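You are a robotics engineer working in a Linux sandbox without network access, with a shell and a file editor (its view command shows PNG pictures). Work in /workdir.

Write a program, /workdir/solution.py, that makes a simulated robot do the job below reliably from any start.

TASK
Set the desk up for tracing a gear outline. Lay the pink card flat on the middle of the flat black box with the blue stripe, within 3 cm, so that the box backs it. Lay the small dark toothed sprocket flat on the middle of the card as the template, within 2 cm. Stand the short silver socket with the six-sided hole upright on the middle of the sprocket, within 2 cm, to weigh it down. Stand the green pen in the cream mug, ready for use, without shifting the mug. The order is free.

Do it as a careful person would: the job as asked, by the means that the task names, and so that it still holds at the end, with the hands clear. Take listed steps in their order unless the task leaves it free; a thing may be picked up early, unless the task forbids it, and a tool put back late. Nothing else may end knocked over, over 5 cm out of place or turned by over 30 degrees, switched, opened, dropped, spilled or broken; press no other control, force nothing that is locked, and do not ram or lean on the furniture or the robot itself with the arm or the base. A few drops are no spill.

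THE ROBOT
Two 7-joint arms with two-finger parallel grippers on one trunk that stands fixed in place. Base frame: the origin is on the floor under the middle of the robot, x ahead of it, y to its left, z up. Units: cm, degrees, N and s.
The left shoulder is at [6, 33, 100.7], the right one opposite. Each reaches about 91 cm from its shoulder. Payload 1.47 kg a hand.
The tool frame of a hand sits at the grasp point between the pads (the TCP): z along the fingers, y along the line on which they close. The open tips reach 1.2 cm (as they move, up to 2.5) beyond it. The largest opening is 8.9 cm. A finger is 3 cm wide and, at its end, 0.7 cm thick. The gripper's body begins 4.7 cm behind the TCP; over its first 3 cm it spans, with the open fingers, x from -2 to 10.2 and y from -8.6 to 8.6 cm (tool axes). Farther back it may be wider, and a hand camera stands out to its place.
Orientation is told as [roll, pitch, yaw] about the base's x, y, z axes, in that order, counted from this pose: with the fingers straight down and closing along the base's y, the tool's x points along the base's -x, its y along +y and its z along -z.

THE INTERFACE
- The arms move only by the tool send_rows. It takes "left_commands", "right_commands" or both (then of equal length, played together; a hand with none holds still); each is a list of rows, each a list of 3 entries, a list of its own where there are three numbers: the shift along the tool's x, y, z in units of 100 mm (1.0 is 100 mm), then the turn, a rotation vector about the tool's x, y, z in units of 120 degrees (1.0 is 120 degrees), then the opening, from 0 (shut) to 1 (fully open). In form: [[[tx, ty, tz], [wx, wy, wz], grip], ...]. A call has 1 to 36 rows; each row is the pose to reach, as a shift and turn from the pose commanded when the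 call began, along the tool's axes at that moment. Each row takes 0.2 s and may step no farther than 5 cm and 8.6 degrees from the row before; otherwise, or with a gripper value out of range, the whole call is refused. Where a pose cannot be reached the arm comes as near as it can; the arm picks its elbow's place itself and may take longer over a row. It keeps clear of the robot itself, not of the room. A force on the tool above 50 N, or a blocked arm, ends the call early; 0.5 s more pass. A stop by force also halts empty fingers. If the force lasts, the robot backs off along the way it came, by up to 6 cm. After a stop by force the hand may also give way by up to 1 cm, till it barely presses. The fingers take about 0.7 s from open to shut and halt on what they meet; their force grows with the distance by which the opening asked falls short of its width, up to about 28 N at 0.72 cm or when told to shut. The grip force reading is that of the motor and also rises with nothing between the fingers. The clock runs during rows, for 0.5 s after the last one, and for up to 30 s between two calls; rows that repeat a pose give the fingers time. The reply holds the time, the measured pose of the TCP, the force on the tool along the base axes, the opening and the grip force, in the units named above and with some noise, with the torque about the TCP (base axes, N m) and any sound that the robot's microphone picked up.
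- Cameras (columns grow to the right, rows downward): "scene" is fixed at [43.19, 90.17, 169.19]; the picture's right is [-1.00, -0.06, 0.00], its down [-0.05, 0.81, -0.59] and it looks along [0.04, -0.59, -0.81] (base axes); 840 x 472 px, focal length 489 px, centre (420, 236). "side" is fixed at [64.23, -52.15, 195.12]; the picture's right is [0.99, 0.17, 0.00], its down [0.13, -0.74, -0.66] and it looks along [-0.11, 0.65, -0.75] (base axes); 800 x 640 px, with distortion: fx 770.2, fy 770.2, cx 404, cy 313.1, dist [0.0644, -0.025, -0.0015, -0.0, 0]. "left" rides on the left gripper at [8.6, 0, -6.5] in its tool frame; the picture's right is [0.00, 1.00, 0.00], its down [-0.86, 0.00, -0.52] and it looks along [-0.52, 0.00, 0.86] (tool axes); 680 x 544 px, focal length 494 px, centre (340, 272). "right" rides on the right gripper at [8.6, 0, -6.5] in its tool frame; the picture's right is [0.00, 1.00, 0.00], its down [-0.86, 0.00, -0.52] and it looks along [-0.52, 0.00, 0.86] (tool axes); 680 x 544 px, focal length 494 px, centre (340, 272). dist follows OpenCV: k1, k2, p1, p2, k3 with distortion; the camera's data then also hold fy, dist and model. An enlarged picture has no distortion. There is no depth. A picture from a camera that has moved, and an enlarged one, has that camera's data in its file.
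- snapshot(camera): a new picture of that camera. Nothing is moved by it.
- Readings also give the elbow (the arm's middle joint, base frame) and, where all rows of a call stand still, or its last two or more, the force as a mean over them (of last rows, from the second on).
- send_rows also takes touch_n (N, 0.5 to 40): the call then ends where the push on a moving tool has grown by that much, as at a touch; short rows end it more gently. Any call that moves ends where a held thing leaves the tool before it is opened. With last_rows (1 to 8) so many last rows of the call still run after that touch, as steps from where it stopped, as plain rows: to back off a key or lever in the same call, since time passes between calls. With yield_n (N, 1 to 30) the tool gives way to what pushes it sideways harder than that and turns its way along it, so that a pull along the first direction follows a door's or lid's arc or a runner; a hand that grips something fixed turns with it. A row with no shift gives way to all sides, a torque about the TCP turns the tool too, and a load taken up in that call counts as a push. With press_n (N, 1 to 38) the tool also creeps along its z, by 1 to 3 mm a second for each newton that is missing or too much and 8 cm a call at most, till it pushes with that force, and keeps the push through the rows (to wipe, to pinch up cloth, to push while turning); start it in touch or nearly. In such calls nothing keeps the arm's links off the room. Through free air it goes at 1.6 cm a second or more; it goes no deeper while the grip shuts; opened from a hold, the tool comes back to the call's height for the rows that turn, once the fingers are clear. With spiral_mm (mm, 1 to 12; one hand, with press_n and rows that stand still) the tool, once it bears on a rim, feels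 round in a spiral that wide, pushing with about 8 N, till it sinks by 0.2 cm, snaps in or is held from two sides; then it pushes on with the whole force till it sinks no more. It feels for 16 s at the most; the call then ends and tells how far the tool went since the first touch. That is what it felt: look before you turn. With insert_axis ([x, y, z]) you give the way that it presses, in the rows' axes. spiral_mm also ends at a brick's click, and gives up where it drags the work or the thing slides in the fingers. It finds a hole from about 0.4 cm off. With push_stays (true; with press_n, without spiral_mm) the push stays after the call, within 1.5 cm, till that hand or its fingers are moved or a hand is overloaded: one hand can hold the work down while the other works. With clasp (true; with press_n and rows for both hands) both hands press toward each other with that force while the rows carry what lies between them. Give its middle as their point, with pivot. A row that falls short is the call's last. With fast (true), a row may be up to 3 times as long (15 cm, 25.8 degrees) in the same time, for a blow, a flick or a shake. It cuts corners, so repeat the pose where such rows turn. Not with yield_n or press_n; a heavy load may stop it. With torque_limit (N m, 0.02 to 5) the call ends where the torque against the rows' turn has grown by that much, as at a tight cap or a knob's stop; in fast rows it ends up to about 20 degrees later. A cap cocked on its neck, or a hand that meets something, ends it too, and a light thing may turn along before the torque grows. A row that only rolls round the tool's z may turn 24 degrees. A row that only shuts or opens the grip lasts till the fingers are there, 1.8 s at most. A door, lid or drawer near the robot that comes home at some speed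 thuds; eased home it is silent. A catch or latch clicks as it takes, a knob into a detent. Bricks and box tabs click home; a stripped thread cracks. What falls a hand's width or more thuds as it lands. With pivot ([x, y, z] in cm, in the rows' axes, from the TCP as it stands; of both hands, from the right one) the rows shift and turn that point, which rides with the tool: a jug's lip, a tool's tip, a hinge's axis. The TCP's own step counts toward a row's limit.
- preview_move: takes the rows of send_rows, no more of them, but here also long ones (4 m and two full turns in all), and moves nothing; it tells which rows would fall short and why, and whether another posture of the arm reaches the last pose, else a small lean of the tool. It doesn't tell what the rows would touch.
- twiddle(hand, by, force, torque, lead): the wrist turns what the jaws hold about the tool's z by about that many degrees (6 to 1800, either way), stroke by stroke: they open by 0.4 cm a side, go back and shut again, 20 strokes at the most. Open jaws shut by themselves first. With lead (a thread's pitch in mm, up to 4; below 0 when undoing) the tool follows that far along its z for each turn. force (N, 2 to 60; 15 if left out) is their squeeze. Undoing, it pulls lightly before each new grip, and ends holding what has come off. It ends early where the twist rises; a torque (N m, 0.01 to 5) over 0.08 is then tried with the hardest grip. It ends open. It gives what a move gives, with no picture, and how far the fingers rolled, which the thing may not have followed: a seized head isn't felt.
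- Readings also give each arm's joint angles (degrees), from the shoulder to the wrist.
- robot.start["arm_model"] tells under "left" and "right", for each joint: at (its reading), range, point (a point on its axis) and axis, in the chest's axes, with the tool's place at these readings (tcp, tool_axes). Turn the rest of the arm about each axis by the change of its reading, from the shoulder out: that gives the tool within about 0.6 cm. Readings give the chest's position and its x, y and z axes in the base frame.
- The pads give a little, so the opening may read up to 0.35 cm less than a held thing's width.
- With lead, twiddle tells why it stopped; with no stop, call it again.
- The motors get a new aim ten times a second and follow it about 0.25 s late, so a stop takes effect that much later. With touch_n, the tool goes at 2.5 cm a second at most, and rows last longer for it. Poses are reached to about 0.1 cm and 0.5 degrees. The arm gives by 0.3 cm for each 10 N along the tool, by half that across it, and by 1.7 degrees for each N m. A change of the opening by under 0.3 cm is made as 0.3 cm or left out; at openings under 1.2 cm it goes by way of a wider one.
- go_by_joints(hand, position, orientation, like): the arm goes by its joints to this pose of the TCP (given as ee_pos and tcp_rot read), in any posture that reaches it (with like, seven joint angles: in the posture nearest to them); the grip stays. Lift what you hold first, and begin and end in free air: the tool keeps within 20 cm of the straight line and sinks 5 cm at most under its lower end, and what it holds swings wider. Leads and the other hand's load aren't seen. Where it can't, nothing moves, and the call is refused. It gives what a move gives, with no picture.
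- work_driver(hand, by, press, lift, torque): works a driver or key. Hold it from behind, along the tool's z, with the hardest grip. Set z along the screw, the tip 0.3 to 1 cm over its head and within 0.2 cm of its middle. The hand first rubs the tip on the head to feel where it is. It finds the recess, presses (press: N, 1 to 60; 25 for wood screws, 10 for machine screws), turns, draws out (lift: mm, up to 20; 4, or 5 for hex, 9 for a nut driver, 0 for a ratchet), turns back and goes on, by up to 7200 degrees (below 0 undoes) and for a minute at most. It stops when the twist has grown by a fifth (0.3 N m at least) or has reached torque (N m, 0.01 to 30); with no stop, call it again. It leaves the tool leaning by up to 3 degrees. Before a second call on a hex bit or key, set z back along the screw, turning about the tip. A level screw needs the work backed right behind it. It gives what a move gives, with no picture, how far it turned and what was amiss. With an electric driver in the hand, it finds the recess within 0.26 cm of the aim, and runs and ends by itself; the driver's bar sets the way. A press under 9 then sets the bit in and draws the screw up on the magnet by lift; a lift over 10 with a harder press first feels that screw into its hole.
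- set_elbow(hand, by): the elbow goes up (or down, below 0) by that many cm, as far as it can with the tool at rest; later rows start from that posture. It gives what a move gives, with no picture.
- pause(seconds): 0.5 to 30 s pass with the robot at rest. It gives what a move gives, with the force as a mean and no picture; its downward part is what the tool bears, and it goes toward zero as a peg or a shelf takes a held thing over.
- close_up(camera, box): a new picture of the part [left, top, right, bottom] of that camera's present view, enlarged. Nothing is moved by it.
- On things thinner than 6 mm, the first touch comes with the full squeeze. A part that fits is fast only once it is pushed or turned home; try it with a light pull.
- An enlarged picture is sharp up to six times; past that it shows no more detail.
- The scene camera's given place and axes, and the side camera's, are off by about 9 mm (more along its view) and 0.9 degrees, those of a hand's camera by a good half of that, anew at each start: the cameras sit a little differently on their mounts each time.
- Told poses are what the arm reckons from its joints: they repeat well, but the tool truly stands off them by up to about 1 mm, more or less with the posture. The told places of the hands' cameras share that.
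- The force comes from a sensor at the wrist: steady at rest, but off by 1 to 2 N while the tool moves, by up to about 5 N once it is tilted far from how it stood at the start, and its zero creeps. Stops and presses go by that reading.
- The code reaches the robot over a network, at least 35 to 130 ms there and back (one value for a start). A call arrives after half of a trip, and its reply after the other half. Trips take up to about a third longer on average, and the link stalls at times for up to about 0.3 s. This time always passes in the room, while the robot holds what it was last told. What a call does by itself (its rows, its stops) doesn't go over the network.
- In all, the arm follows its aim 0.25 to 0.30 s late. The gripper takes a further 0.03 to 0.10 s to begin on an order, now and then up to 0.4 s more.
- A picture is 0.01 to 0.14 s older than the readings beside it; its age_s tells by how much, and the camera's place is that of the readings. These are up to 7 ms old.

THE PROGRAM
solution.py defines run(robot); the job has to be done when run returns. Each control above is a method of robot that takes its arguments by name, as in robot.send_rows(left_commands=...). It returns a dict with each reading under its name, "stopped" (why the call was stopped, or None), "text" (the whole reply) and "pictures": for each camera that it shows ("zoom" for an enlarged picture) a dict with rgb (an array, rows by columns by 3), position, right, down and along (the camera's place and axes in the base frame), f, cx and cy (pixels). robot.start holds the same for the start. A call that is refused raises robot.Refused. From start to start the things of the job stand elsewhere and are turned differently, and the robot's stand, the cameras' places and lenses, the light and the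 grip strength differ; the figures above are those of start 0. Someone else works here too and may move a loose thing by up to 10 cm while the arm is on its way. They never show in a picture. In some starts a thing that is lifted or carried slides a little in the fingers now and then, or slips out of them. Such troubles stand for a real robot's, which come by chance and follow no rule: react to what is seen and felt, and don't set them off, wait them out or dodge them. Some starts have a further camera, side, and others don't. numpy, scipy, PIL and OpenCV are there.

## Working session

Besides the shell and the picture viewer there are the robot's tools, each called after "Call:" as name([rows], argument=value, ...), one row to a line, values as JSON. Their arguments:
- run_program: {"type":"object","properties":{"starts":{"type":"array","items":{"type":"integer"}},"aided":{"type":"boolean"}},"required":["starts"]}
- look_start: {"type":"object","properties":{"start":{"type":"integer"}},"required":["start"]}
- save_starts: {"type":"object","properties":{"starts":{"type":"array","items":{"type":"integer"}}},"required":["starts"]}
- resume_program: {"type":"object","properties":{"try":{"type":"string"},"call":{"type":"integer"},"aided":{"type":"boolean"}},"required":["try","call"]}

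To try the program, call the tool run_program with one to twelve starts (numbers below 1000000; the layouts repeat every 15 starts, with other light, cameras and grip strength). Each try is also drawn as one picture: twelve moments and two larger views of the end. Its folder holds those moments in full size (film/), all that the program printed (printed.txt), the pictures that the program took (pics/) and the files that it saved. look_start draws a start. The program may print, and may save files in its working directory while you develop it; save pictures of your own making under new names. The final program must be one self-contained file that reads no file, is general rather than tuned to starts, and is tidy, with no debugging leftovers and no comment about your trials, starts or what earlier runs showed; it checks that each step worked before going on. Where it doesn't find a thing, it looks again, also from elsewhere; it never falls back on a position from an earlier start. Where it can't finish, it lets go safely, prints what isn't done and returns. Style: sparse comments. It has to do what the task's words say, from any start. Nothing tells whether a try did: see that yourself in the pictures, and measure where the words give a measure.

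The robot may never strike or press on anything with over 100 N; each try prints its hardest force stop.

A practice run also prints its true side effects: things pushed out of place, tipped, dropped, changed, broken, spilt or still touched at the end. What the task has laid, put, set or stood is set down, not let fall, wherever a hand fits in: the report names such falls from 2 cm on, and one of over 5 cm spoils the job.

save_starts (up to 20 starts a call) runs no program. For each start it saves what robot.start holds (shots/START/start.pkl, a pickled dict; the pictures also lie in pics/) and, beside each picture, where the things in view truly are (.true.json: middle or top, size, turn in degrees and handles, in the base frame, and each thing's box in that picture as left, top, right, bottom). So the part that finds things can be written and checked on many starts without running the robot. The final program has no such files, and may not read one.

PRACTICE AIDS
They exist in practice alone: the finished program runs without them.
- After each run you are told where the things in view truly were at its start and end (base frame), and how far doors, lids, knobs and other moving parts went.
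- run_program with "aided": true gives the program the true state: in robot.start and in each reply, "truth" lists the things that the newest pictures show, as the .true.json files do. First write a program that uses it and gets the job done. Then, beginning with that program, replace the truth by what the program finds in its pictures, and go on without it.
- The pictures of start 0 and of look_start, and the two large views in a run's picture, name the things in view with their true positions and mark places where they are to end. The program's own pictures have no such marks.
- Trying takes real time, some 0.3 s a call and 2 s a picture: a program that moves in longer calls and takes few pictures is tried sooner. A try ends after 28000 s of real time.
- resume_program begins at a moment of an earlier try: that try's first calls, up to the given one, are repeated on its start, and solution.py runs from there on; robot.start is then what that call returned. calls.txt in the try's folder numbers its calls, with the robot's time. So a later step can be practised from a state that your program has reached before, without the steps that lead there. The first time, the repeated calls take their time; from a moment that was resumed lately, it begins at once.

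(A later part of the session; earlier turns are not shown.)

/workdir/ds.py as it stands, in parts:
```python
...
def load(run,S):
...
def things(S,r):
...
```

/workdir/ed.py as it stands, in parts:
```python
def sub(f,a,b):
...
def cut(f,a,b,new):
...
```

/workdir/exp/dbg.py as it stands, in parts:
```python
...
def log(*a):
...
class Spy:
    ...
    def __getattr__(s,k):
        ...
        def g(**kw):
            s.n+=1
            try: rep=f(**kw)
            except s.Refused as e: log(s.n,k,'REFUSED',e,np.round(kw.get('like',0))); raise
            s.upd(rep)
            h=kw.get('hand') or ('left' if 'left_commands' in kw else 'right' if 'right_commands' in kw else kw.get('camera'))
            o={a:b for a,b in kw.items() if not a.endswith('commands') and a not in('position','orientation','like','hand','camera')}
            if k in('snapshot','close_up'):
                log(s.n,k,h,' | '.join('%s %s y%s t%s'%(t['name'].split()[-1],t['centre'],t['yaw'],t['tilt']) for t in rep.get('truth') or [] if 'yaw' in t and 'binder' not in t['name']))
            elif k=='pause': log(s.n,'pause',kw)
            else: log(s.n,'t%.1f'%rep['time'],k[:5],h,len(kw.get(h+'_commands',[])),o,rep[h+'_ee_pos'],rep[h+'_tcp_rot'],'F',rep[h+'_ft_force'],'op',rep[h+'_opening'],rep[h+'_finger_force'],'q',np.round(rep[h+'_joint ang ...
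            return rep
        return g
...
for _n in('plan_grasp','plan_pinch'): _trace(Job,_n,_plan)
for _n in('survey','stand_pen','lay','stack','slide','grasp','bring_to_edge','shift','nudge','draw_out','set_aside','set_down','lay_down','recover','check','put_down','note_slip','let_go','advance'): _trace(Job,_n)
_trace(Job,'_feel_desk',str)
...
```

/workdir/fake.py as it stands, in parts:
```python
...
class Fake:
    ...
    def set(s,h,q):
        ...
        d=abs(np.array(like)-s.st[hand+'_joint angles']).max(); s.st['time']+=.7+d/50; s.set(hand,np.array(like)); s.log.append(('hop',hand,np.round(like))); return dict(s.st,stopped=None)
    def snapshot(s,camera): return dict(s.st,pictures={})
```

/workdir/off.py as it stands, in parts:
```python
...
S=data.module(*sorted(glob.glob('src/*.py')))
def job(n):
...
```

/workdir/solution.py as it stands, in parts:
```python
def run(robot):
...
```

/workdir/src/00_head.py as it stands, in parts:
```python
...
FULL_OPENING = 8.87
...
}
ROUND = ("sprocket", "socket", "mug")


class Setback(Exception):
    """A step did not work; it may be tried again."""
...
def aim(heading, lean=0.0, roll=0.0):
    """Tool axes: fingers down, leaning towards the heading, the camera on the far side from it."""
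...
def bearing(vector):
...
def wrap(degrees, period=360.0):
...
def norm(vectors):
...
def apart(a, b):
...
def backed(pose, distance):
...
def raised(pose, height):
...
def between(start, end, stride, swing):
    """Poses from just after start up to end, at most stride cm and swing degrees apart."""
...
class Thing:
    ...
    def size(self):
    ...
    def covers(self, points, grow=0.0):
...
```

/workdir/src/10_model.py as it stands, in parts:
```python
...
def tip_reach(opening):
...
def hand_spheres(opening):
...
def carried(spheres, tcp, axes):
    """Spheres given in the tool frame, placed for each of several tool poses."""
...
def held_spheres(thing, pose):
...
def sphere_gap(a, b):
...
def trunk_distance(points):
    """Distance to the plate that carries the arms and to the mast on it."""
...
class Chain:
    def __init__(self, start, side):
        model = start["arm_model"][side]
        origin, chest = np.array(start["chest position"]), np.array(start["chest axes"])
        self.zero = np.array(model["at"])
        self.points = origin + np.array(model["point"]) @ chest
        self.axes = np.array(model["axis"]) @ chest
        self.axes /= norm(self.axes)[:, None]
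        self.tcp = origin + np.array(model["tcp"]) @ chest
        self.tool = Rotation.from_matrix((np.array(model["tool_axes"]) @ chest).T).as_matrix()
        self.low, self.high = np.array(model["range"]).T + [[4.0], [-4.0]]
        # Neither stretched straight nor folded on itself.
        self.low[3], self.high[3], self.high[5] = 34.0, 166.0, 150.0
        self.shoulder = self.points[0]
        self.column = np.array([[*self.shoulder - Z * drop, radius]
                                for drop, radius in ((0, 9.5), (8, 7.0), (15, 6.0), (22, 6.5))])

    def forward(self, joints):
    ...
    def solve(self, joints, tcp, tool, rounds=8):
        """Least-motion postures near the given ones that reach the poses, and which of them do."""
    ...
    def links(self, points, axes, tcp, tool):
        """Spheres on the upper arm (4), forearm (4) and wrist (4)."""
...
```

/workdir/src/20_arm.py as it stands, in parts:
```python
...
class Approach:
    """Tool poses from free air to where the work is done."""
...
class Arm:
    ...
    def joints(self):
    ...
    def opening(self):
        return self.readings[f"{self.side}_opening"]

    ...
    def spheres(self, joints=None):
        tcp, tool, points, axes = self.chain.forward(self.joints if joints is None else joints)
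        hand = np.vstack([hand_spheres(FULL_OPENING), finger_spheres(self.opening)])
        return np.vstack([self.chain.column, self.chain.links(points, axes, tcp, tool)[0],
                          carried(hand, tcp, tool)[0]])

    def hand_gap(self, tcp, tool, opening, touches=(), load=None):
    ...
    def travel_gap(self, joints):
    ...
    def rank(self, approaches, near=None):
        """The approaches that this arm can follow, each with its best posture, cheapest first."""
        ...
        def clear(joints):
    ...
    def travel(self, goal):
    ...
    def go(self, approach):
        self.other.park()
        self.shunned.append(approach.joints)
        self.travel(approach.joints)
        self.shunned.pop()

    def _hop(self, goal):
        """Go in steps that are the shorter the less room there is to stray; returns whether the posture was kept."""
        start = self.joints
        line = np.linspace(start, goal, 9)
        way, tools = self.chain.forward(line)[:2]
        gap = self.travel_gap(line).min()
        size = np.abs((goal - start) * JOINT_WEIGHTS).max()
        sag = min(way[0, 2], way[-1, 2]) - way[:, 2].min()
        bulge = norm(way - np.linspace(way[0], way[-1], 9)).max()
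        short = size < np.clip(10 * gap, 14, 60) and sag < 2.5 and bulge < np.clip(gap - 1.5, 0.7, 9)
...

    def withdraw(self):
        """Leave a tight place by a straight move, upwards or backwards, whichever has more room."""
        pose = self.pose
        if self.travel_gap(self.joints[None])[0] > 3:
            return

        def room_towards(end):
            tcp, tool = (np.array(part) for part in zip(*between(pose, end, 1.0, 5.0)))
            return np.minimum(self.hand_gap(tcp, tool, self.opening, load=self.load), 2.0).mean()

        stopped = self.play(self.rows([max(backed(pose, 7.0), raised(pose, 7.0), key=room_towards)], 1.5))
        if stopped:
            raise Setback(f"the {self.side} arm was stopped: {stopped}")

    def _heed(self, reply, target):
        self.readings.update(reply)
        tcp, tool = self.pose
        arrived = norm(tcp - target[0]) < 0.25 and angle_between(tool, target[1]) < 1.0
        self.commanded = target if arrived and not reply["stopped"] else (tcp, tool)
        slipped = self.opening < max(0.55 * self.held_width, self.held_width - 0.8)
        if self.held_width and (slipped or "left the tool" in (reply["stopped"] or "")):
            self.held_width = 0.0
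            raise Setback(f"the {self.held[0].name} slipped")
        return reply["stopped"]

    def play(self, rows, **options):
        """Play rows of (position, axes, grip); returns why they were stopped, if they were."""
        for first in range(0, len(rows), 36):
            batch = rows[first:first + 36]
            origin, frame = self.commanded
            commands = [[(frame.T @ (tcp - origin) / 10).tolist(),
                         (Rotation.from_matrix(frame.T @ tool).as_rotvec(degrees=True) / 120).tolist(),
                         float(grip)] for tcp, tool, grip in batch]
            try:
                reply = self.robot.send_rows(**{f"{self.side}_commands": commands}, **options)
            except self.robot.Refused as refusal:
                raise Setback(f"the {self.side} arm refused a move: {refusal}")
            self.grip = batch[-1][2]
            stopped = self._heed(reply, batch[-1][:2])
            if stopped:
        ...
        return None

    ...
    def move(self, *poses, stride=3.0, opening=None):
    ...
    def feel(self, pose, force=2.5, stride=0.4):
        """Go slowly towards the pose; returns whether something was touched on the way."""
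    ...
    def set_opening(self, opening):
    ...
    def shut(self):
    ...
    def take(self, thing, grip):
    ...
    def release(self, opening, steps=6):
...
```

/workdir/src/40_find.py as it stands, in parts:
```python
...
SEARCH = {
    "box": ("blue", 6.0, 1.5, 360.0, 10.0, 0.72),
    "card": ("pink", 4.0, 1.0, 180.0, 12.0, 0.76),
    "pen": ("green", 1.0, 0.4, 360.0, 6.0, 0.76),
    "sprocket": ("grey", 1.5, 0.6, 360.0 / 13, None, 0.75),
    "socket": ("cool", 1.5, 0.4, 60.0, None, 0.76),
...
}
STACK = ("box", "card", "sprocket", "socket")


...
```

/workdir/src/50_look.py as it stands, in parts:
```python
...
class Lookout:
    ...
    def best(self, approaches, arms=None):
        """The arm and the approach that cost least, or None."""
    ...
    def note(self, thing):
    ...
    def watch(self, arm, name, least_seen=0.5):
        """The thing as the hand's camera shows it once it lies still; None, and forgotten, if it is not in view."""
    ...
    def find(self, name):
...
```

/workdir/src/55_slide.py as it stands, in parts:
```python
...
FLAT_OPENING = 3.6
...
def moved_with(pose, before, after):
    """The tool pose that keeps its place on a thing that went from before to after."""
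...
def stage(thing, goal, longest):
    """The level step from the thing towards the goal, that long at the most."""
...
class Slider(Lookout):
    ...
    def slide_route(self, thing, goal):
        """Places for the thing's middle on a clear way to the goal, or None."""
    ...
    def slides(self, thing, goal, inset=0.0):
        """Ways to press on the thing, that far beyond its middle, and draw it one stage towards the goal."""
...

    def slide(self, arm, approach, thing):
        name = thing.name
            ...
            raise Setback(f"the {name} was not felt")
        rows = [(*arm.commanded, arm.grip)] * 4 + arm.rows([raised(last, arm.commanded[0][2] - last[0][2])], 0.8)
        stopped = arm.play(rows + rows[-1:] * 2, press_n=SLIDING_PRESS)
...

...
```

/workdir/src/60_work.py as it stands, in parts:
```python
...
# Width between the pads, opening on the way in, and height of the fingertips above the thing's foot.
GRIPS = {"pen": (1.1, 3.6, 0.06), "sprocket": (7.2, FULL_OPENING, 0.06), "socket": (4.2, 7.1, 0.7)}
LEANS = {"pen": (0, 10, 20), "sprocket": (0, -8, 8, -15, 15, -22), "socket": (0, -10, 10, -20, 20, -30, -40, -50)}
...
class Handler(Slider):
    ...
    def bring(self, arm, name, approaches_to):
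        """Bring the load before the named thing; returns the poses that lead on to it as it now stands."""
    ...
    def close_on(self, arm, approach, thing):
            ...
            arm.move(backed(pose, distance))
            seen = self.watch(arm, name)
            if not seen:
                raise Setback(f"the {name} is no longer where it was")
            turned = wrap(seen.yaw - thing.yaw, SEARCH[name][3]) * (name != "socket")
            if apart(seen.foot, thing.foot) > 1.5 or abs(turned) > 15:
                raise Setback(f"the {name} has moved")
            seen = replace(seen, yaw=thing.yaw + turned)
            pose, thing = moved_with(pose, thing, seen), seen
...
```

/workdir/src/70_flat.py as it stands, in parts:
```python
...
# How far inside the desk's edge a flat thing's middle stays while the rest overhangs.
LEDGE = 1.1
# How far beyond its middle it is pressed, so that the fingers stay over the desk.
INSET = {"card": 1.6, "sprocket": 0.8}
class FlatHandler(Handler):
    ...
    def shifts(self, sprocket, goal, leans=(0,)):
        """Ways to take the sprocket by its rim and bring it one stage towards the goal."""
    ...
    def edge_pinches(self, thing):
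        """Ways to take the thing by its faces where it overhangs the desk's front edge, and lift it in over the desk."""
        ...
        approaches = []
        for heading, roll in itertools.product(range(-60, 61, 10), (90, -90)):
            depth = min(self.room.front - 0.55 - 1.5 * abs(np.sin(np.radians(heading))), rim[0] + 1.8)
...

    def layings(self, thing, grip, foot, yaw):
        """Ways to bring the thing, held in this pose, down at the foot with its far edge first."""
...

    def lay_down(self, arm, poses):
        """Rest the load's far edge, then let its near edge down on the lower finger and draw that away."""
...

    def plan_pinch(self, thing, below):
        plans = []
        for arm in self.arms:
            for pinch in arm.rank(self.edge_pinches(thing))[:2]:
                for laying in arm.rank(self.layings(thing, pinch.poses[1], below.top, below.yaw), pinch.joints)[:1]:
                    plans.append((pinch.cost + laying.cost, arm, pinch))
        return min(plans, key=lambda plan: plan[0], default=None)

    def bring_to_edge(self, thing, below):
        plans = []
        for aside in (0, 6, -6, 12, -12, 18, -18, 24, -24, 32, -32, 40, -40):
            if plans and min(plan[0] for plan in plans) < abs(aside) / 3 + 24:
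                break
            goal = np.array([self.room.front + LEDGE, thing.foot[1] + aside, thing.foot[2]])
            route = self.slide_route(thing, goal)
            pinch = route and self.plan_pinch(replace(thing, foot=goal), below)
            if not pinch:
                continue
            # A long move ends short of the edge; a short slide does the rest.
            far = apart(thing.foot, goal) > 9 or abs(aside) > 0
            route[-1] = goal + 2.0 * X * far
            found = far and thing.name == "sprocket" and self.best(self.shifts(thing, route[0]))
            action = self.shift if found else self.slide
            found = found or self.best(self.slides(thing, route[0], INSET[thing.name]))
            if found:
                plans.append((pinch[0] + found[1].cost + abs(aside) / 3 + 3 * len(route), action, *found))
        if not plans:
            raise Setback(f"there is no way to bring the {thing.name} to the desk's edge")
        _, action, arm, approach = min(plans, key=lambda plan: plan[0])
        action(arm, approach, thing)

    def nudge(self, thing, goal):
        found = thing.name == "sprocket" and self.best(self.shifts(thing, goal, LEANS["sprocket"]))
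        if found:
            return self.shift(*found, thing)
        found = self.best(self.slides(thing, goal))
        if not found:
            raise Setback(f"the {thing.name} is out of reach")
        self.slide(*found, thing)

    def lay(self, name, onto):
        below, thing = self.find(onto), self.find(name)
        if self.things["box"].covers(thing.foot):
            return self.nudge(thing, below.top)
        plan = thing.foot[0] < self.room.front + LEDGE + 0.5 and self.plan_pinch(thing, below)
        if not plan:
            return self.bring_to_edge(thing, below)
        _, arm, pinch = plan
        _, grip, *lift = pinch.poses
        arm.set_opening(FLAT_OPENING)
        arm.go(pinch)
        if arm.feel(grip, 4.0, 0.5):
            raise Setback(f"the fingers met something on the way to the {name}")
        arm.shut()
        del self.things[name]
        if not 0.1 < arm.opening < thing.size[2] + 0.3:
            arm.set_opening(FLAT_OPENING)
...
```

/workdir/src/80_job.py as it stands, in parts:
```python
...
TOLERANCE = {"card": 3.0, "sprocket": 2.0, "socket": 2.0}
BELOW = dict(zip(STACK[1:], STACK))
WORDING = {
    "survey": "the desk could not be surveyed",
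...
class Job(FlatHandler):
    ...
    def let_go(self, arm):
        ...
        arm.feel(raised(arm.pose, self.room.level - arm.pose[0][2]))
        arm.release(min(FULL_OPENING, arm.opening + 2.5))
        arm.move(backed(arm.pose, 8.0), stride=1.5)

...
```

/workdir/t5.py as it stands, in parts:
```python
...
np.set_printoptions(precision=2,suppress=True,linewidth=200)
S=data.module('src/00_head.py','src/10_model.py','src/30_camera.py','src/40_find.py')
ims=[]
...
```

```bash
cd /workdir && cp -r src src_bak4 && python3 - <<'EOF'
from ed import *
# --- keep-out round the other shoulder
sub('10_model.py','''        self.column = np.array([[*self.shoulder - Z * drop, radius]
                                for drop, radius in ((0, 9.5), (8, 7.0), (15, 6.0), (22, 6.5))])
''','''        self.column = self._upright((0, 9.5), (-8, 7.0), (-15, 6.0), (-22, 6.5))
        # The robot holds the other arm further off than the column's shape requires.
        self.berth = self._upright((9, 13.5), (0, 14.0), (-8, 12.5), (-15, 8.0), (-22, 6.5))

    def _upright(self, *rings):
        return np.array([[*self.shoulder + Z * height, radius] for height, radius in rings])
''')
sub('20_arm.py','''        return np.vstack([self.chain.column, self.chain.links(points, axes, tcp, tool)[0],
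                          carried(hand, tcp, tool)[0]])''','''        return np.vstack([self.chain.berth, self.chain.links(points, axes, tcp, tool)[0], carried(hand, tcp, tool)[0]])''')
# --- preview
sub('20_arm.py','''        self.travel(approach.joints)
        self.shunned.pop()
''','''        self.travel(approach.joints)
        if len(approach.poses) > 1 and not self.can_follow(approach.poses[1:]):
            raise Setback(f"the {self.side} arm cannot go on from this posture")
        self.shunned.pop()

    def can_follow(self, poses):
        try:
            reply = self.robot.preview_move(**self._commands([(*pose, self.grip) for pose in poses]))
        except self.robot.Refused:
            return False
        return "would fall short" not in reply["text"]
''')
cut('20_arm.py','    def withdraw(self):','    def _heed(','''    def withdraw(self):
        """Leave a tight place by the straight move that has most room."""
        pose = self.pose
        if self.travel_gap(self.joints[None])[0] > 3:
            return

        def room_towards(end):
            tcp, tool = (np.array(part) for part in zip(*between(pose, end, 1.0, 5.0)))
            return np.minimum(self.hand_gap(tcp, tool, self.opening, load=self.load), 2.0).mean()

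        ends = [backed(pose, 7.0), raised(pose, 7.0)] + [(pose[0] + 4 * way + 6 * Z, pose[1]) for way in (X, self.sign * Y)]
        ends.sort(key=room_towards, reverse=True)
        end = next((end for end in ends if room_towards(end) > room_towards(ends[0]) - 0.3 and self.can_follow([end])), None)
        stopped = end and self.play(self.rows([end], 1.5))
        if stopped:
            raise Setback(f"the {self.side} arm was stopped: {stopped}")

    def _commands(self, rows):
        origin, frame = self.commanded
        return {f"{self.side}_commands": [
            [(frame.T @ (tcp - origin) / 10).tolist(),
             (Rotation.from_matrix(frame.T @ tool).as_rotvec(degrees=True) / 120).tolist(), float(grip)]
            for tcp, tool, grip in rows]}

''')
cut('20_arm.py','            origin, frame = self.commanded\n            commands','            except self.robot.Refused as refusal','''            try:
                reply = self.robot.send_rows(**self._commands(batch), **options)
''')
# --- look again with the fingers on the thing
cut('55_slide.py','    def slide(self, arm, approach, thing):','        rows = [(*arm.commanded','''    def confirm(self, arm, thing, within, least_seen=0.5):
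        seen = self.watch(arm, thing.name, least_seen)
        if not seen or apart(seen.foot, thing.foot) > within:
            raise Setback(f"the {thing.name} is no longer where it was")
        return seen

    def slide(self, arm, approach, thing):
        name = thing.name
        arm.go(approach)
        arm.set_opening(FLAT_OPENING)
        seen = self.confirm(arm, thing, 1.0)
        first = moved_with(approach.poses[1], thing, replace(seen, yaw=thing.yaw))
        arm.move(raised(first, 0.8))
        if not arm.feel(raised(first, -0.6), stride=0.2):
            raise Setback(f"the {name} was not felt")
        seen = self.confirm(arm, seen, 0.8, 0.3)
        last = approach.poses[-2][0] + (thing.foot - approach.poses[1][0] + first[0] - seen.foot) * [1, 1, 0], first[1]
''')
sub('55_slide.py','''        last = approach.poses[-2][0] + (thing.foot - approach.poses[1][0] + first[0] - seen.foot) * [1, 1, 0], first[1]
        rows = [(*arm.commanded, arm.grip)] * 4 + arm.rows([raised(last, arm.commanded[0][2] - last[0][2])], 0.8)
''','''        goal = thing.foot + approach.poses[-2][0] - approach.poses[1][0]
        end = arm.commanded[0] + stage(seen, goal, 50.0), first[1]
        rows = [(*arm.commanded, arm.grip)] * 4 + arm.rows([end], 0.8)
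''')
sub('60_work.py','''            seen = self.watch(arm, name)
            if not seen:
                raise Setback(f"the {name} is no longer where it was")
            turned = wrap(seen.yaw - thing.yaw, SEARCH[name][3]) * (name != "socket")
            if apart(seen.foot, thing.foot) > 1.5 or abs(turned) > 15:
                raise Setback(f"the {name} has moved")
''','''            seen = self.confirm(arm, thing, 1.5)
            turned = wrap(seen.yaw - thing.yaw, SEARCH[name][3]) * (name != "socket")
            if abs(turned) > 15:
                raise Setback(f"the {name} has turned")
''')
# --- pinch
sub('70_flat.py','LEDGE = 1.1','LEDGE = 0.9')
cut('70_flat.py','        for heading, roll in itertools.product(range(-60, 61, 10), (90, -90)):','    def layings(','''        for heading, roll in itertools.product(range(-50, 51, 10), (90, -90)):
            depth = min(self.room.front - 0.35 - rim[0] - 1.5 * abs(np.sin(np.radians(heading))), 2.2)
            tool = aim(heading, 90, roll)
            pose = rim + [depth, 0, 0.1] - tool[:, 2] * tip_reach(0), tool
            lift = [(pose[0] + X * inward + Z * up, tool) for inward, up in ((0, 3), (2.5, 5), (4, 8))]
            if depth > 1.1:
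                approaches.append(Approach([backed(pose, 6.0), pose, *lift], FLAT_OPENING, (thing.name,),
                                           held_spheres(thing, pose), abs(heading) / 30 + 6 * (2.2 - depth) ** 2))
        return approaches

''')
cut('70_flat.py','    def plan_pinch(','    def nudge(','''    def plan_pinch(self, thing, below):
        """The cost, the arm and the pinch from which the thing is best laid on the one below, or None."""
        plans = []
        for arm in self.arms:
            for pinch in arm.rank(self.edge_pinches(thing))[:2]:
                for laying in arm.rank(self.layings(thing, pinch.poses[1], below.top, below.yaw), pinch.joints)[:1]:
                    plans.append((pinch.cost + laying.cost, arm, pinch))
        return min(plans, key=lambda plan: plan[0], default=None)

    def plan_move(self, thing, below, aside):
        """The cost and the next move of bringing the thing to the edge, that far to its side, or None."""
        goal = np.array([self.room.front + LEDGE, thing.foot[1] + aside, thing.foot[2]])
        route = self.slide_route(thing, goal)
        pinch = route and self.plan_pinch(replace(thing, foot=goal), below)
        if not pinch:
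            return None
        # A long move ends short of the edge; a short slide does the rest.
        far = apart(thing.foot, goal) > 9 or abs(aside) > 0
        route[-1] = goal + 2.0 * X * far
        found = far and thing.name == "sprocket" and self.best(self.shifts(thing, route[0]))
        action = self.shift if found else self.slide
        found = found or self.best(self.slides(thing, route[0], INSET[thing.name]))
        return found and (pinch[0] + found[1].cost + abs(aside) / 3 + 3 * len(route), action, *found)

    def carry_over(self, arm, pinch, thing):
        name, (_, grip, *lift) = thing.name, pinch.poses
        arm.set_opening(FLAT_OPENING)
        arm.go(pinch)
        if arm.feel(grip, 3.0, 0.4):
            if norm(arm.pose[0] - grip[0]) > 0.5:
                raise Setback(f"the fingers met something on the way to the {name}")
            grip = backed((arm.pose[0], grip[1]), 0.25)
            arm.move(grip)
        arm.shut()
        del self.things[name]
        if not 0.1 < arm.opening < thing.size[2] + 0.3:
            arm.set_opening(FLAT_OPENING)
            raise Setback(f"the fingers did not close on the {name}")
        arm.take(thing, grip)
        arm.move(*lift, stride=1.5)
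        self.lay_down(arm, self.bring(arm, BELOW[name], lambda below: self.layings(thing, grip, below.top, below.yaw)))

''')
cut('70_flat.py','    def lay(self, name, onto):',None,'''    def lay(self, name, onto):
        below, thing = self.find(onto), self.find(name)
        if self.things["box"].covers(thing.foot):
            return self.nudge(thing, below.top)
        pinch = thing.foot[0] < self.room.front + LEDGE + 0.55 and self.plan_pinch(thing, below)
        plans = [(pinch[0], self.carry_over, *pinch[1:])] if pinch else []
        for aside in (0, 6, -6, 12, -12, 18, -18, 24, -24, 32, -32, 40, -40)[len(plans):]:
            if plans and min(plan[0] for plan in plans) < abs(aside) / 3 + 24:
                break
            plans += filter(None, [self.plan_move(thing, below, aside)])
        if not plans:
            raise Setback(f"there is no way to bring the {name} to the desk's edge")
        _, action, arm, approach = min(plans, key=lambda plan: plan[0])
        action(arm, approach, thing)

''')
sub('80_job.py','BELOW = dict(zip(STACK[1:], STACK))\n','')
sub('40_find.py','STACK = ("box", "card", "sprocket", "socket")\n','')
sub('00_head.py','ROUND = ("sprocket", "socket", "mug")\n','ROUND = ("sprocket", "socket", "mug")\nSTACK = ("box", "card", "sprocket", "socket")\nBELOW = dict(zip(STACK[1:], STACK))\n')
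sub('80_job.py','''        arm.release(min(FULL_OPENING, arm.opening + 2.5))
''','''        arm.move(raised(arm.pose, 1.3 * abs(arm.pose[1][2, 1])))
        arm.release(min(FULL_OPENING, arm.opening + 2.5))
''')
sub('/workdir/exp/dbg.py',"'bring_to_edge',","'carry_over',")
sub('/workdir/exp/dbg.py',"            elif k=='pause': log(s.n,'pause',kw)\n","            elif k=='pause': log(s.n,'pause',kw)\n            elif k=='preview_move': log(s.n,'preview',rep['text'][:300] if 'short' in rep['text'] else 'ok')\n")
sub('/workdir/fake.py',"    def snapshot(","    def preview_move(s,**k): return dict(text='')\n    def snapshot(")
EOF
cat > t9.py <<'EOF'
from off import *
import sys
def pipeline(J,R,n,name,onto):
    thing,below=J.things[name],J.things[onto]; f0=thing.foot[:2]; done=[]
    def go(arm,ap,what):
        t=time.time(); k=len(R.log)
        try: arm.go(ap); r='%d hops'%(len(R.log)-k)
        except S.Setback as e: r='FAIL '+str(e)
        out.append('%s %s c%.0f %s %.0fs'%(what,arm.side[0],ap.cost,r,time.time()-t)); return 'FAIL' not in r
    def follow(arm,poses):
        q=arm.joints[None]
        for p,Rm in poses: q,_=arm.chain.solve(q,p[None],Rm[None],20)
        R.set(arm.side,q[0]); arm.readings.update(R.st)
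    def slide(arm,ap,th):
        if go(arm,ap,'slide%d'%np.degrees(np.arccos(min(1,-ap.poses[1][1][2,2])))):
            follow(arm,ap.poses); J.note(S.replace(th,foot=th.foot+(ap.poses[-2][0]-ap.poses[1][0])*[1,1,0]+[.25,0,0])); out.append(str(J.things[name].foot[:2]))
    def shift(arm,ap,th):
        if go(arm,ap,'shift'):
            follow(arm,ap.poses); J.note(S.replace(th,foot=th.foot+(ap.poses[-2][0]-ap.poses[2][0])*[1,1,0])); out.append(str(J.things[name].foot[:2]))
    def carry(arm,p,thing):
        R.st[arm.side+'_opening']=3.6; arm.readings.update(R.st)
        if not go(arm,p,'pinch h%.0f'%S.bearing(p.poses[1][1][:,2])): return
        follow(arm,p.poses); del J.things[name]; R.st[arm.side+'_opening']=.4; arm.readings.update(R.st); arm.take(thing,p.poses[1]); arm.held_width=0
        go(arm,arm.rank(J.layings(thing,p.poses[1],below.top,below.yaw))[0],'lay'); arm.held=arm.load=None; done.append(1)
    J.shift=shift; J.slide=slide; J.carry_over=carry; out=[]; t0=time.time()
    for _ in range(9):
        try: J.lay(name,onto)
        except S.Setback as e: out.append('FAIL '+str(e)); break
        if done: break
    else: out.append('FAIL LOOP')
    J.note(S.replace(thing,foot=below.top,yaw=below.yaw))
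    print(n,name,f0,' | '.join(out),'total %.0fs'%(time.time()-t0),flush=True)
for n in map(int,sys.argv[1:]):
    J,R=job(n); del J.things['pen']; J.room.pen_in_mug=True
    pipeline(J,R,n,'card','box'); pipeline(J,R,n,'sprocket','card')
EOF
export OMP_NUM_THREADS=1; (python3 t9.py 0 1 2 3 4 5 6 7 > o1.txt 2>&1 &  python3 t9.py 8 9 10 11 12 13 14 > o2.txt 2>&1; wait); cat o1.txt o2.txt
```

```text
0 card [44.9 35.2] slide0 l c3 1 hops 0s | [38.  47.2] | slide0 l c3 0 hops 0s | [36.  47.2] | pinch h-20 l c14 6 hops 0s | lay l c6 FAIL no clear way for the left arm 2s total 19s
0 sprocket [66.8  3.9] shift l c5 7 hops 1s | [37.8  3.9] | slide0 l c2 1 hops 0s | [36.   3.9] | pinch h0 l c11 5 hops 0s | lay l c6 2 hops 0s total 12s
1 card [30.6  0.2] slide0 r c3 2 hops 0s | [26.2  0.2] | pinch h-20 l c17 8 hops 0s | lay l c6 3 hops 0s total 23s
1 sprocket [ 37.1 -27.3] shift l c4 1 hops 0s | [28.  -3.3] | slide0 l c2 1 hops 0s | [26.2 -3.3] | pinch h20 l c13 FAIL no clear way for the left arm 6s | pinch h20 l c13 5 hops 2s | lay l c7 6 hops 1s total 39s
2 card [38.   2.9] slide0 r c3 2 hops 0s | [31.   2.9] | pinch h-20 r c12 6 hops 5s | lay r c7 2 hops 0s total 12s
2 sprocket [ 66.7 -22.8] shift r c5 1 hops 0s | [ 32.8 -16.8] | slide0 r c3 1 hops 0s | [ 31.  -16.8] | pinch h-10 l c12 6 hops 5s | lay l c7 3 hops 0s total 22s
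3 card [ 39.6 -17.7] slide0 l c4 4 hops 0s | [ 28.2 -11.7] | slide0 l c2 1 hops 0s | [ 26.2 -11.7] | pinch h-40 r c17 7 hops 1s | lay r c6 4 hops 0s total 19s
3 sprocket [ 61.9 -29.2] slide0 r c4 2 hops 0s | [ 38.5 -25. ] | shift l c4 7 hops 0s | [ 28. -25.] | slide0 l c2 1 hops 0s | [ 26.2 -25. ] | pinch h-40 r c21 8 hops 0s | lay r c5 3 hops 0s total 31s
4 card [66.6 37.5] slide0 l c4 2 hops 0s | [44.2 29.4] | slide0 l c3 1 hops 0s | [33.2 17.4] | slide0 l c4 1 hops 0s | [31.2 17.4] | pinch h10 r c12 7 hops 1s | lay r c8 5 hops 0s total 26s
4 sprocket [ 42.  -15.8] shift r c4 1 hops 0s | [ 33.  -15.8] | slide0 r c3 1 hops 0s | [ 31.2 -15.8] | pinch h-10 l c12 6 hops 0s | lay l c7 6 hops 0s total 9s
5 card [55.2 21.4] slide0 l c4 2 hops 0s | [38.  21.4] | slide0 l c3 1 hops 0s | [36.  21.4] | pinch h20 r c13 7 hops 0s | lay r c7 7 hops 0s total 11s
5 sprocket [ 47.7 -34. ] shift r c4 1 hops 0s | [ 37.8 -28. ] | slide0 r c3 1 hops 0s | [ 36. -28.] | pinch h-30 l c16 6 hops 0s | lay l c6 3 hops 0s total 23s
6 card [29.6  8.1] slide0 r c3 2 hops 0s | [26.2  8.1] | pinch h-10 r c11 5 hops 2s | lay r c7 6 hops 1s total 9s
6 sprocket [ 44.5 -37.9] shift r c6 1 hops 0s | [ 28.  -49.9] | slide0 r c4 1 hops 0s | [ 26.2 -49.9] | pinch h20 r c15 4 hops 0s | lay r c6 4 hops 3s total 26s
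7 card [ 47.5 -12.8] slide0 l c4 2 hops 0s | [ 33.  -12.8] | slide0 l c2 1 hops 0s | [ 31.  -12.8] | pinch h0 l c10 5 hops 2s | lay l c10 6 hops 1s total 19s
7 sprocket [ 45.4 -36. ] shift r c3 6 hops 0s | [ 32.8 -54. ] | slide0 r c2 1 hops 0s | [ 31. -54.] | pinch h10 r c13 5 hops 0s | lay r c6 4 hops 0s total 18s
8 card [41.8 28.2] slide0 l c3 1 hops 0s | [38.  22.2] | slide0 l c3 1 hops 0s | [36.  22.2] | pinch h30 l c16 5 hops 0s | lay l c7 7 hops 0s total 27s
8 sprocket [ 49.9 -13.9] shift l c3 1 hops 0s | [ 37.8 -13.9] | slide0 l c1 1 hops 0s | [ 36.  -13.9] | pinch h0 l c10 4 hops 5s | lay l c6 2 hops 0s total 13s
9 card [33.9 32.3] slide0 l c5 1 hops 0s | [33.  20.3] | slide0 l c4 1 hops 0s | [31.  20.3] | pinch h20 r c13 7 hops 0s | lay r c7 6 hops 0s total 37s
9 sprocket [ 82.7 -18.6] slide29 r c14 2 hops 0s | [ 70.  -18.6] | shift r c5 2 hops 0s | [ 32.8 -12.6] | slide0 r c3 1 hops 0s | [ 31.  -12.6] | pinch h0 l c11 FAIL no clear way for the left arm 9s | pinch h0 l c12 5 hops 4s | lay l c6 2 hops 0s total 60s
10 card [33.8 27.7] slide0 r c5 4 hops 0s | [33.  21.7] | slide0 r c2 0 hops 0s | [31.  21.7] | pinch h20 r c12 5 hops 6s | lay r c7 5 hops 0s total 24s
10 sprocket [ 80.  -14.9] slide29 r c10 1 hops 0s | [ 67.3 -14.9] | shift r c5 1 hops 0s | [ 32.8 -14.9] | slide0 r c3 1 hops 0s | [ 31.  -14.9] | pinch h-10 l c12 7 hops 5s | lay l c6 2 hops 0s total 28s
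11 card [37.4 -8.5] slide0 l c3 2 hops 0s | [31.2 -8.5] | pinch h10 l c11 4 hops 4s | lay l c7 4 hops 0s total 11s
11 sprocket [ 58.7 -40.2] shift r c4 4 hops 0s | [ 33.  -52.2] | slide0 r c3 1 hops 0s | [ 31.2 -52.2] | pinch h20 r c14 5 hops 0s | lay r c6 5 hops 1s total 19s
12 card [45.5 23.7] slide0 l c4 1 hops 0s | [33.  17.7] | slide0 l c4 1 hops 0s | [31.  17.7] | pinch h20 l c15 5 hops 0s | lay l c7 6 hops 0s total 22s
12 sprocket [ 65.9 -31.8] slide0 r c6 5 hops 0s | [ 43.6 -23.6] | shift l c5 9 hops 0s | [ 32.8 -17.6] | slide0 l c1 1 hops 0s | [ 31.  -17.6] | pinch h-10 l c11 5 hops 3s | lay l c7 7 hops 0s total 29s
13 card [61.  23.1] slide0 l c4 2 hops 0s | [37.2 23.1] | slide0 l c3 1 hops 0s | [33.2 17.1] | slide0 l c3 1 hops 0s | [31.2 17.1] | pinch h10 r c12 7 hops 1s | lay r c7 5 hops 0s total 22s
13 sprocket [ 79.9 -14.4] slide29 r c10 1 hops 0s | [ 67.1 -14.4] | shift r c4 1 hops 0s | [ 33.  -14.4] | slide0 r c3 1 hops 0s | [ 31.2 -14.4] | pinch h-10 l c12 7 hops 5s | lay l c6 2 hops 0s total 26s
14 card [28.4  7. ] slide0 r c3 2 hops 0s | [28.2  1. ] | slide0 r c2 1 hops 0s | [26.2  1. ] | pinch h-20 r c13 5 hops 2s | lay r c6 2 hops 0s total 20s
14 sprocket [ 39.3 -37.5] shift r c5 2 hops 0s | [ 28.  -55.5] | slide0 r c3 1 hops 0s | [ 26.2 -55.5] | pinch h10 r c13 4 hops 0s | lay r c7 6 hops 7s total 29s
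```

```bash
cd /workdir && cat > t16.py <<'EOF'
# collect the routing problems of the offline pipeline
import sys,pickle,copy
src=open('t9.py').read().split("for n in map")[0]
exec(src)
probs=[]
_r=S.Arm.route
def route(self,goal):
    rec=dict(n=N,side=self.side,start=self.joints.copy(),goal=goal.copy(),load=self.load,opening=self.opening,other=self.other.joints.copy(),things={k:(t.foot,t.yaw) for k,t in self.room.things.items()})
    t=time.time()
    try: r=_r(self,goal); rec['ok']=len(r); return r
    finally:
        rec['t']=time.time()-t
        if rec.get('ok')!=1: probs.append(rec)
S.Arm.route=route
for N in map(int,sys.argv[2:]):
    J,R=job(N); del J.things['pen']; J.room.pen_in_mug=True
    pipeline(J,R,N,'card','box'); pipeline(J,R,N,'sprocket','card')
pickle.dump(probs,open(sys.argv[1],'wb'))
EOF
export OMP_NUM_THREADS=1; (python3 t16.py p1.pkl 0 1 2 3 4 5 6 7 > o1.txt 2>&1 &  python3 t16.py p2.pkl 8 9 10 11 12 13 14 > o2.txt 2>&1; wait); grep -c FAIL o1.txt o2.txt
cat > t17.py <<'EOF'
from off import *
probs=pickle.load(open('p1.pkl','rb'))+pickle.load(open('p2.pkl','rb'))
def setup(p):
    J,R=job(p['n']); J.things.clear(); J.room.pen_in_mug=True
    for k,(f,y) in p['things'].items(): J.note(S.Thing(k,f,y))
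    a=J.arms[p['side']=='right']; R.set(a.side,p['start']); R.set(a.other.side,p['other']); R.st[a.side+'_opening']=p['opening']; a.readings.update(R.st); a.load=p['load']
    return J,a
if __name__=='__main__':
  print(len(probs))
  for p in probs:
    if 'ok' not in p or p['t']>3:
        J,a=setup(p); print(p['n'],p['side'],p.get('ok'),'%.1f'%p['t'],p['load'] is not None,p['start'],p['goal'],a.travel_gap(np.array([p['start'],p['goal']])),a.chain.forward(np.array([p['start'],p['goal']]))[0].ravel())
EOF
python3 t17.py
```

```text
o1.txt:2
o2.txt:1
61
0 left None 1.3 True [-65.2   5.4  -9.7 162.4  85.4  91.9 -77.9] [-37.9  -6.5  21.4 131.4  53.5  32.8  11. ] [1.2 2.9] [35.6 48.1 90.1 57.8 42.7 99. ]
1 left None 5.2 False [ 64.7  -8.7  -4.3 129.2  -0.8  59.4 -28.1] [ 94.6  48.6  14.4 105.6 -61.8 113.   72.5] [10.5  2.6] [26.8 -3.3 95.  16.2 -6.2 82.3]
2 right 2 4.0 False [ 20.   -3.8  33.1 124.    2.4  59.3  47.8] [ 86.9  47.4  16.5 109.3 -67.7 111.3  72.9] [10.5  3.1] [32.4  2.9 94.7 21.   5.9 82.2]
2 left 2 4.4 False [-30. -40.   0. 100.   0. 105.   0.] [  92.8   42.3   10.3  118.3  -91.9   96.6 -110. ] [15.8  2.7] [ 27.4  45.4 128.5  20.9 -15.3  82.4]
8 left 2 3.8 False [48.5 18.1  9.6 96.5 -3.3 65.7  3.7] [ 86.5  44.3  10.7 113.9 -88.9  98.5  68. ] [10.5  3.1] [ 36.6 -13.9  95.2  26.  -13.9  82.5]
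9 left None 9.0 False [-30. -40.   0. 100.   0. 105.   0.] [ 92.6  44.2  11.3 114.5 -82.8 101.2  69.6] [15.8  2.8] [ 27.4  45.4 128.5  21.  -12.6  82.3]
9 left 2 4.0 False [-30. -40.   0. 100.   0. 105.   0.] [  62.8   56.9   45.4  114.6 -101.1  125.1   68.9] [15.8  2.8] [ 27.4  45.4 128.5  21.  -12.6  82.3]
10 right 3 5.3 False [ 42.4  30.8  29.4  82.3 -15.4  70.8  69.3] [  75.    45.3   26.9  120.7 -110.7  102.6 -112.1] [10.3  3.3] [32.4 21.7 94.7 21.  18.8 82.2]
10 left 2 4.7 False [-30. -40.   0. 100.   0. 105.   0.] [  61.5   52.6   44.2  122.7 -107.9  119.9   68.7] [15.8  2.7] [ 27.4  45.3 128.5  20.9 -13.5  82.4]
11 left 2 3.7 False [ 19.5   7.1  39.5 113.7  -5.1  60.9  65.2] [ 91.5  46.6  12.3 110.1 -74.7 105.8  69.7] [10.5  3.4] [ 32.6  -8.5  94.7  21.1 -10.   82.2]
12 left 2 3.0 False [44.3 20.7 22.4 94.6 -8.4 66.4 93.5] [  80.1   45.9   24.   116.8  -98.5  105.  -111.5] [6.6 3.5] [ 31.6 -17.6  95.   20.9 -16.1  82.3]
13 left 2 5.7 False [-30. -40.   0. 100.   0. 105.   0.] [  61.    52.1   44.3  123.9 -107.7  119.9   69.3] [15.8  2.9] [ 27.4  45.3 128.5  21.1 -12.9  82.3]
14 right 3 6.7 True [-69.7  10.5 -30.3 156.1  72.2  99.7 -77.7] [ -9.9  19.   24.7 102.3  36.6  39.4  14.5] [4.2 7. ] [ 26.  -55.9  90.2  67.  -11.9  99.1]
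```

```bash
cd /workdir && cat > t18.py <<'EOF'
from t17 import *
import cProfile
p=[p for p in probs if 'ok' not in p]
J,a=setup(p[1])
for n in (1,10,100,1000):
    q=np.linspace(p[1]['start'],p[1]['goal'],n); t=time.time()
    for _ in range(10): a.travel_gap(q)
    print(n,(time.time()-t)*100,'ms')
def parts(a,joints):
    tcp, tool, points, axes = a.chain.forward(joints)
    links = a.chain.links(points, axes, tcp, tool)
    hand = S.carried(np.vstack([S.hand_spheres(a.opening), [0, 0, 0, a.opening / 2 + 2]]), tcp, tool)
    whole = np.concatenate([links, hand], 1)
    return np.array([(S.trunk_distance(whole[..., :3]) - whole[..., 3]).min(1),S.sphere_gap(whole[:, 5:], a.chain.column),S.sphere_gap(hand, links[:, :6]) + 1.0,S.sphere_gap(whole, a.other.spheres()) - 1.0,a.hand_gap(tcp,tool,a.opening,(),a.load),a.room.gap(links)]).T
for x in p:
    J,a=setup(x); print(x['n'],'trunk column fold other hand links'); print(parts(a,np.linspace(x['start'],x['goal'],16)))
cProfile.run('for _ in range(20): a.travel_gap(q[::10])',sort='tottime')
EOF
OMP_NUM_THREADS=1 python3 t18.py | head -90
```

```text
1 1.6626596450805664 ms
10 2.6129722595214844 ms
100 14.721989631652832 ms
1000 115.7249927520752 ms
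0 trunk column fold other hand links
[[12.9  5.5 20.  44.4  1.2 14. ]
 [13.4  6.5 20.7 44.2  0.  13.6]
 [14.2  7.5 21.5 44.1 -0.9 13.4]
 [15.1  8.4 21.6 44.  -1.5 12. ]
 [16.3  9.3 21.4 43.8 -2.  10.7]
 [17.7 10.2 21.3 43.7 -3.2  9.3]
 [19.3 11.1 21.1 43.6 -3.9  8.1]
 [21.1 11.9 20.8 43.5 -2.9  7.3]
 [22.9 12.8 20.6 43.4 -2.6  7.1]
 [25.  13.7 20.3 43.3 -1.8  7.4]
 [25.2 14.5 20.  42.9 -0.4  8.4]
 [25.1 15.4 19.7 42.6  1.6 10. ]
 [25.  16.2 19.3 42.4  3.  12. ]
 [24.9 17.  19.  42.1  3.3 14.5]
 [24.7 17.7 18.6 41.7  3.  17.1]
 [24.6 18.3 18.2 41.1  2.9 19.3]]
1 trunk column fold other hand links
[[19.2 18.9 20.5 12.1 10.5 21. ]
 [16.9 19.2 20.7 10.7  8.3 20.8]
 [14.8 19.6 21.  10.   6.4 20.6]
 [13.1 19.9 21.1  8.3  4.8 20.4]
 [11.6 20.2 21.3  5.2  3.6 20.2]
 [10.4 20.5 21.5  2.6  2.9 20.1]
 [ 9.4 20.8 21.6  0.6  2.6 20. ]
 [ 8.6 21.1 21.7 -1.8  2.4 19.9]
 [ 8.  21.4 21.8 -3.3  2.2 19.9]
 [ 7.4 21.7 21.9 -3.7  2.1 19.8]
 [ 6.8 22.  21.7 -3.   2.2 19.8]
 [ 5.6 22.3 21.5 -2.1  2.2 19.9]
 [ 4.4 22.5 21.1 -1.9  2.3 19.9]
 [ 3.2 22.8 20.6 -0.8  2.6 20. ]
 [ 1.9 23.1 19.8  1.3  3.6 20.1]
 [ 0.6 23.3 19.   3.3  5.1 20.3]]
9 trunk column fold other hand links
[[13.8 23.9 20.2 32.2 21.9 26.7]
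 [16.8 23.6 20.3 35.  22.6 26.5]
 [19.4 23.6 20.4 37.4 22.6 26.7]
 [21.5 23.8 20.5 39.2 18.2 22. ]
 [23.1 23.6 20.6 40.3 15.2 18.9]
 [24.1 23.5 20.8 40.8 15.  18.1]
 [24.6 23.3 21.  40.5 14.9 19.3]
 [24.4 23.1 21.  36.2 13.2 21.4]
 [23.7 23.  21.  29.4 13.5 25.4]
 [22.4 22.8 21.  22.5 16.  28.6]
 [20.5 22.7 21.1 15.9 13.2 24.1]
 [18.1 22.5 21.1  8.   9.5 19. ]
 [15.2 22.3 21.1  1.2  5.7 15.8]
 [11.5 22.2 21.2 -1.5  1.6 16.6]
 [ 6.8 22.  21.2 -1.2  0.9 20.9]
 [ 1.1 21.8 21.2  0.8  4.7 26.8]]
         50683 function calls in 0.285 seconds

   Ordered by: internal time

   ncalls  tottime  percall  cumtime  percall filename:lineno(function)
       60    0.084    0.001    0.146    0.002 S:286(distance)
     1420    0.078    0.000    0.078    0.000 {method 'reduce' of 'numpy.ufunc' objects}
       60    0.039    0.001    0.092    0.002 S:186(sphere_gap)
      700    0.013    0.000    0.072    0.000 _linalg.py:2623(norm)
       40    0.009    0.000    0.022    0.001 S:217(forward)
      300    0.006    0.000    0.009    0.000 S:119(local)
      320    0.005    0.000    0.032    0.000 S:92(box_distance)
       80    0.005    0.000    0.005    0.000 {built-in method numpy._core._multiarray_umath.c_einsum}
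      300    0.004    0.000    0.050    0.000 S:134(distance)
      180    0.003    0.000    0.003    0.000 S:308(_corner)
      280    0.003    0.000    0.011    0.000 numeric.py:1556(cross)
      360    0.003    0.000    0.003    0.000 S:42(turn)
     1800    0.003    0.000    0.005    0.000 numeric.py:1420(normalize_axis_tuple)
       40    0.002    0.000    0.004    0.000 S:265(links)
      900    0.002    0.000    0.008    0.000 numeric.py:1482(moveaxis)
       80    0.002    0.000    0.008    0.000 S:175(carried)
      220    0.002    0.000    0.002    0.000 shape_base.py:380(stack)
       20    0.001    0.000    0.006    0.000 S:190(trunk_distance)
      120    0.001    0.000    0.001    0.000 _stride_tricks_impl.py:340(_broadcast_to)
      600    0.001    0.000    0.001    0.000 _twodim_base_impl.py:176(eye)
     1000    0.001    0.000    0.001    0.000 {built-in method numpy.array}
       20    0.001    0.000    0.285    0.014 S:401(gap)
       60    0.001    0.000    0.003    0.000 S:165(hand_spheres)
      700    0.001    0.000    0.073    0.000 S:64(norm)
     6920    0.001    0.000    0.001    0.000 {built-in method builtins.len}
     3600    0.001    0.000    0.001    0.000 numeric.py:1469(<genexpr>)
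      160    0.001    0.000    0.002    0.000 fromnumeric.py:69(_wrapreduction)
      120    0.000    0.000    0.001    0.000 shape_base.py:220(vstack)
     2700    0.000    0.000    0.000    0.000 {built-in method builtins.isinstance}
     2860    0.000    0.000    0.000    0.000 {built-in method numpy.lib.array_utils.normalize_axis_index}Exception ignored on flushing sys.stdout:
BrokenPipeError: [Errno 32] Broken pipe
```

```bash
cd /workdir && cat > t19.py <<'EOF'
from t17 import *
import sys
norm,W=S.norm,S.JOINT_WEIGHTS
def span(a,b): return norm((a-b)*W)
def line(a,b,step): return np.linspace(a,b,2+int(span(a,b)/step))
def connect(ends, targets, advance):
    branches = [[[end]] for end in ends]
    for turn_, target in enumerate(targets):
        reached = []
        for side in (0, 1)[::(-1) ** turn_]:
            tips = np.array([branch[-1] for branch in branches[side]])
            branch = branches[side][span(tips, target).argmin()]
            aim=target
            target = advance(branch[-1], target)
            if span(target, branch[-1]) > 1:
                branch = branch + [target]
                branches[side].append(branch)
            reached.append((side, branch))
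        if span(target, aim) < 0.01:
            first, second = (branch for _, branch in sorted(reached, key=lambda pair: pair[0]))
            return first + second[::-1], turn_
    return None, turn_
def route(self, goal):
        ends = np.array([self.joints, goal])
        end_gaps = self.travel_gap(ends)
        end_tcps, end_tools = self.chain.forward(ends)[:2]
        def clear(joints):
            from_ends = norm((joints[:, None] - ends) * W)
            needed = np.minimum(3.0, (end_gaps - 0.4 + from_ends / 12).min(1))
            fine = self.travel_gap(joints) >= needed
            if self.load is not None:
                fine &= self.chain.forward(joints)[0][:, 0] > min(self.room.front + 4, end_tcps[:, 0].min() - 0.5)
            return fine
        def passable(a, b):
            l = line(a,b,1.5)
            return clear(l[::-6]).all() and clear(l).all()
        def advance(a,b):
            steps=line(a,b,1.5)
            for first in range(1,len(steps),16):
                blocked=np.flatnonzero(~clear(steps[first:first+16]))
                if len(blocked): return steps[int((first+blocked[0]-1)*0.8)]
            return b
        if passable(*ends): return [goal],0
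        which = np.tile([0, 1], len(S.WAYS_OUT))
        lifted = self.chain.solve(ends[which], end_tcps[which] + np.repeat(S.WAYS_OUT, 2,0), end_tools[which], 20)[0]
        count=1200
        a, b = self.random.choice(lifted[::2], count),self.random.choice(lifted[1::2], count)
        nodes = a + (b - a) * self.random.beta(BETA,BETA,(count, 1))
        nodes += self.random.normal(0, 1, nodes.shape) * self.random.random((count, 1))*np.linspace(15,SP,count)[:,None]
        nodes = np.clip(np.vstack([lifted, nodes]), self.chain.low, self.chain.high)
        path,k=connect(ends,nodes,advance)
        if not path: return None,k
        for _ in range(2):
            fine=np.vstack([line(a,b,12)[:-1] for a,b in zip(path,path[1:])]+[path[-1]])[::-1]
            kept=[0]
            while kept[-1]<len(fine)-1:
                kept.append(next(j for j in range(len(fine)-1,kept[-1],-1) if j==kept[-1]+1 or passable(fine[kept[-1]],fine[j])))
            path=fine[kept]
        return list(path[1:]),k
BETA=float(sys.argv[1]); SP=float(sys.argv[2])
res=[]
for p in probs:
    J,a=setup(p); t=time.time(); r,k=route(a,p['goal']); t=time.time()-t
    L=r and sum(span(x,y) for x,y in zip([p['start']]+r,r))/span(p['start'],p['goal'])
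    res.append((t,L or np.nan,len(r) if r else np.nan,k))
    if not r or t>2 or L>1.5 or 'ok' not in p: print(p['n'],p['side'],'old',p.get('ok'),'%.1f'%p['t'],'new',r and len(r),'%.1fs'%t,k,L,flush=True)
res=np.array(res); print(np.nanmean(res,0).round(2).tolist(),np.nanmax(res,0).round(2).tolist(),np.isnan(res[:,1]).sum(),'old mean',np.mean([p['t'] for p in probs]))
EOF
export OMP_NUM_THREADS=1; python3 t19.py 0.5 70 > o1.txt & python3 t19.py 1 100 > o2.txt; wait; cat o1.txt; echo; cat o2.txt
```

```text
0 left old None 1.3 new 4 3.2s 248 1.0821492415525265
0 left old 2 1.0 new 3 2.4s 212 1.2322867848290502
1 left old None 5.2 new 5 1.1s 148 1.223148263062853
9 left old None 9.0 new 3 4.5s 456 1.1072363370262361
9 left old 2 4.0 new 3 5.6s 593 1.0589358024834052
10 left old 2 4.7 new 4 5.0s 685 1.1121167080050374
13 left old 2 5.7 new 3 3.8s 545 1.039720094142791
[0.83, 1.13, 2.85, 77.82] [5.63, 1.46, 6.0, 685.0] 0 old mean 1.3294810936099193

0 left old None 1.3 new 3 4.3s 305 1.1344355765842848
0 left old 2 1.0 new 4 3.0s 286 1.1807886672396102
1 left old None 5.2 new 2 1.4s 208 1.064381244407931
1 left old 3 1.9 new 2 2.1s 312 1.0631391110041621
8 left old 2 3.8 new 3 2.3s 264 1.4324968840865087
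9 left old None 9.0 new 3 2.0s 174 1.048542406659717
10 right old 3 5.3 new 3 2.1s 264 1.3802089375293494
14 right old 3 6.7 new 3 1.7s 113 1.7638622455735413
[0.67, 1.14, 2.7, 56.3] [4.34, 1.76, 5.0, 312.0] 0 old mean 1.3294810936099193
```

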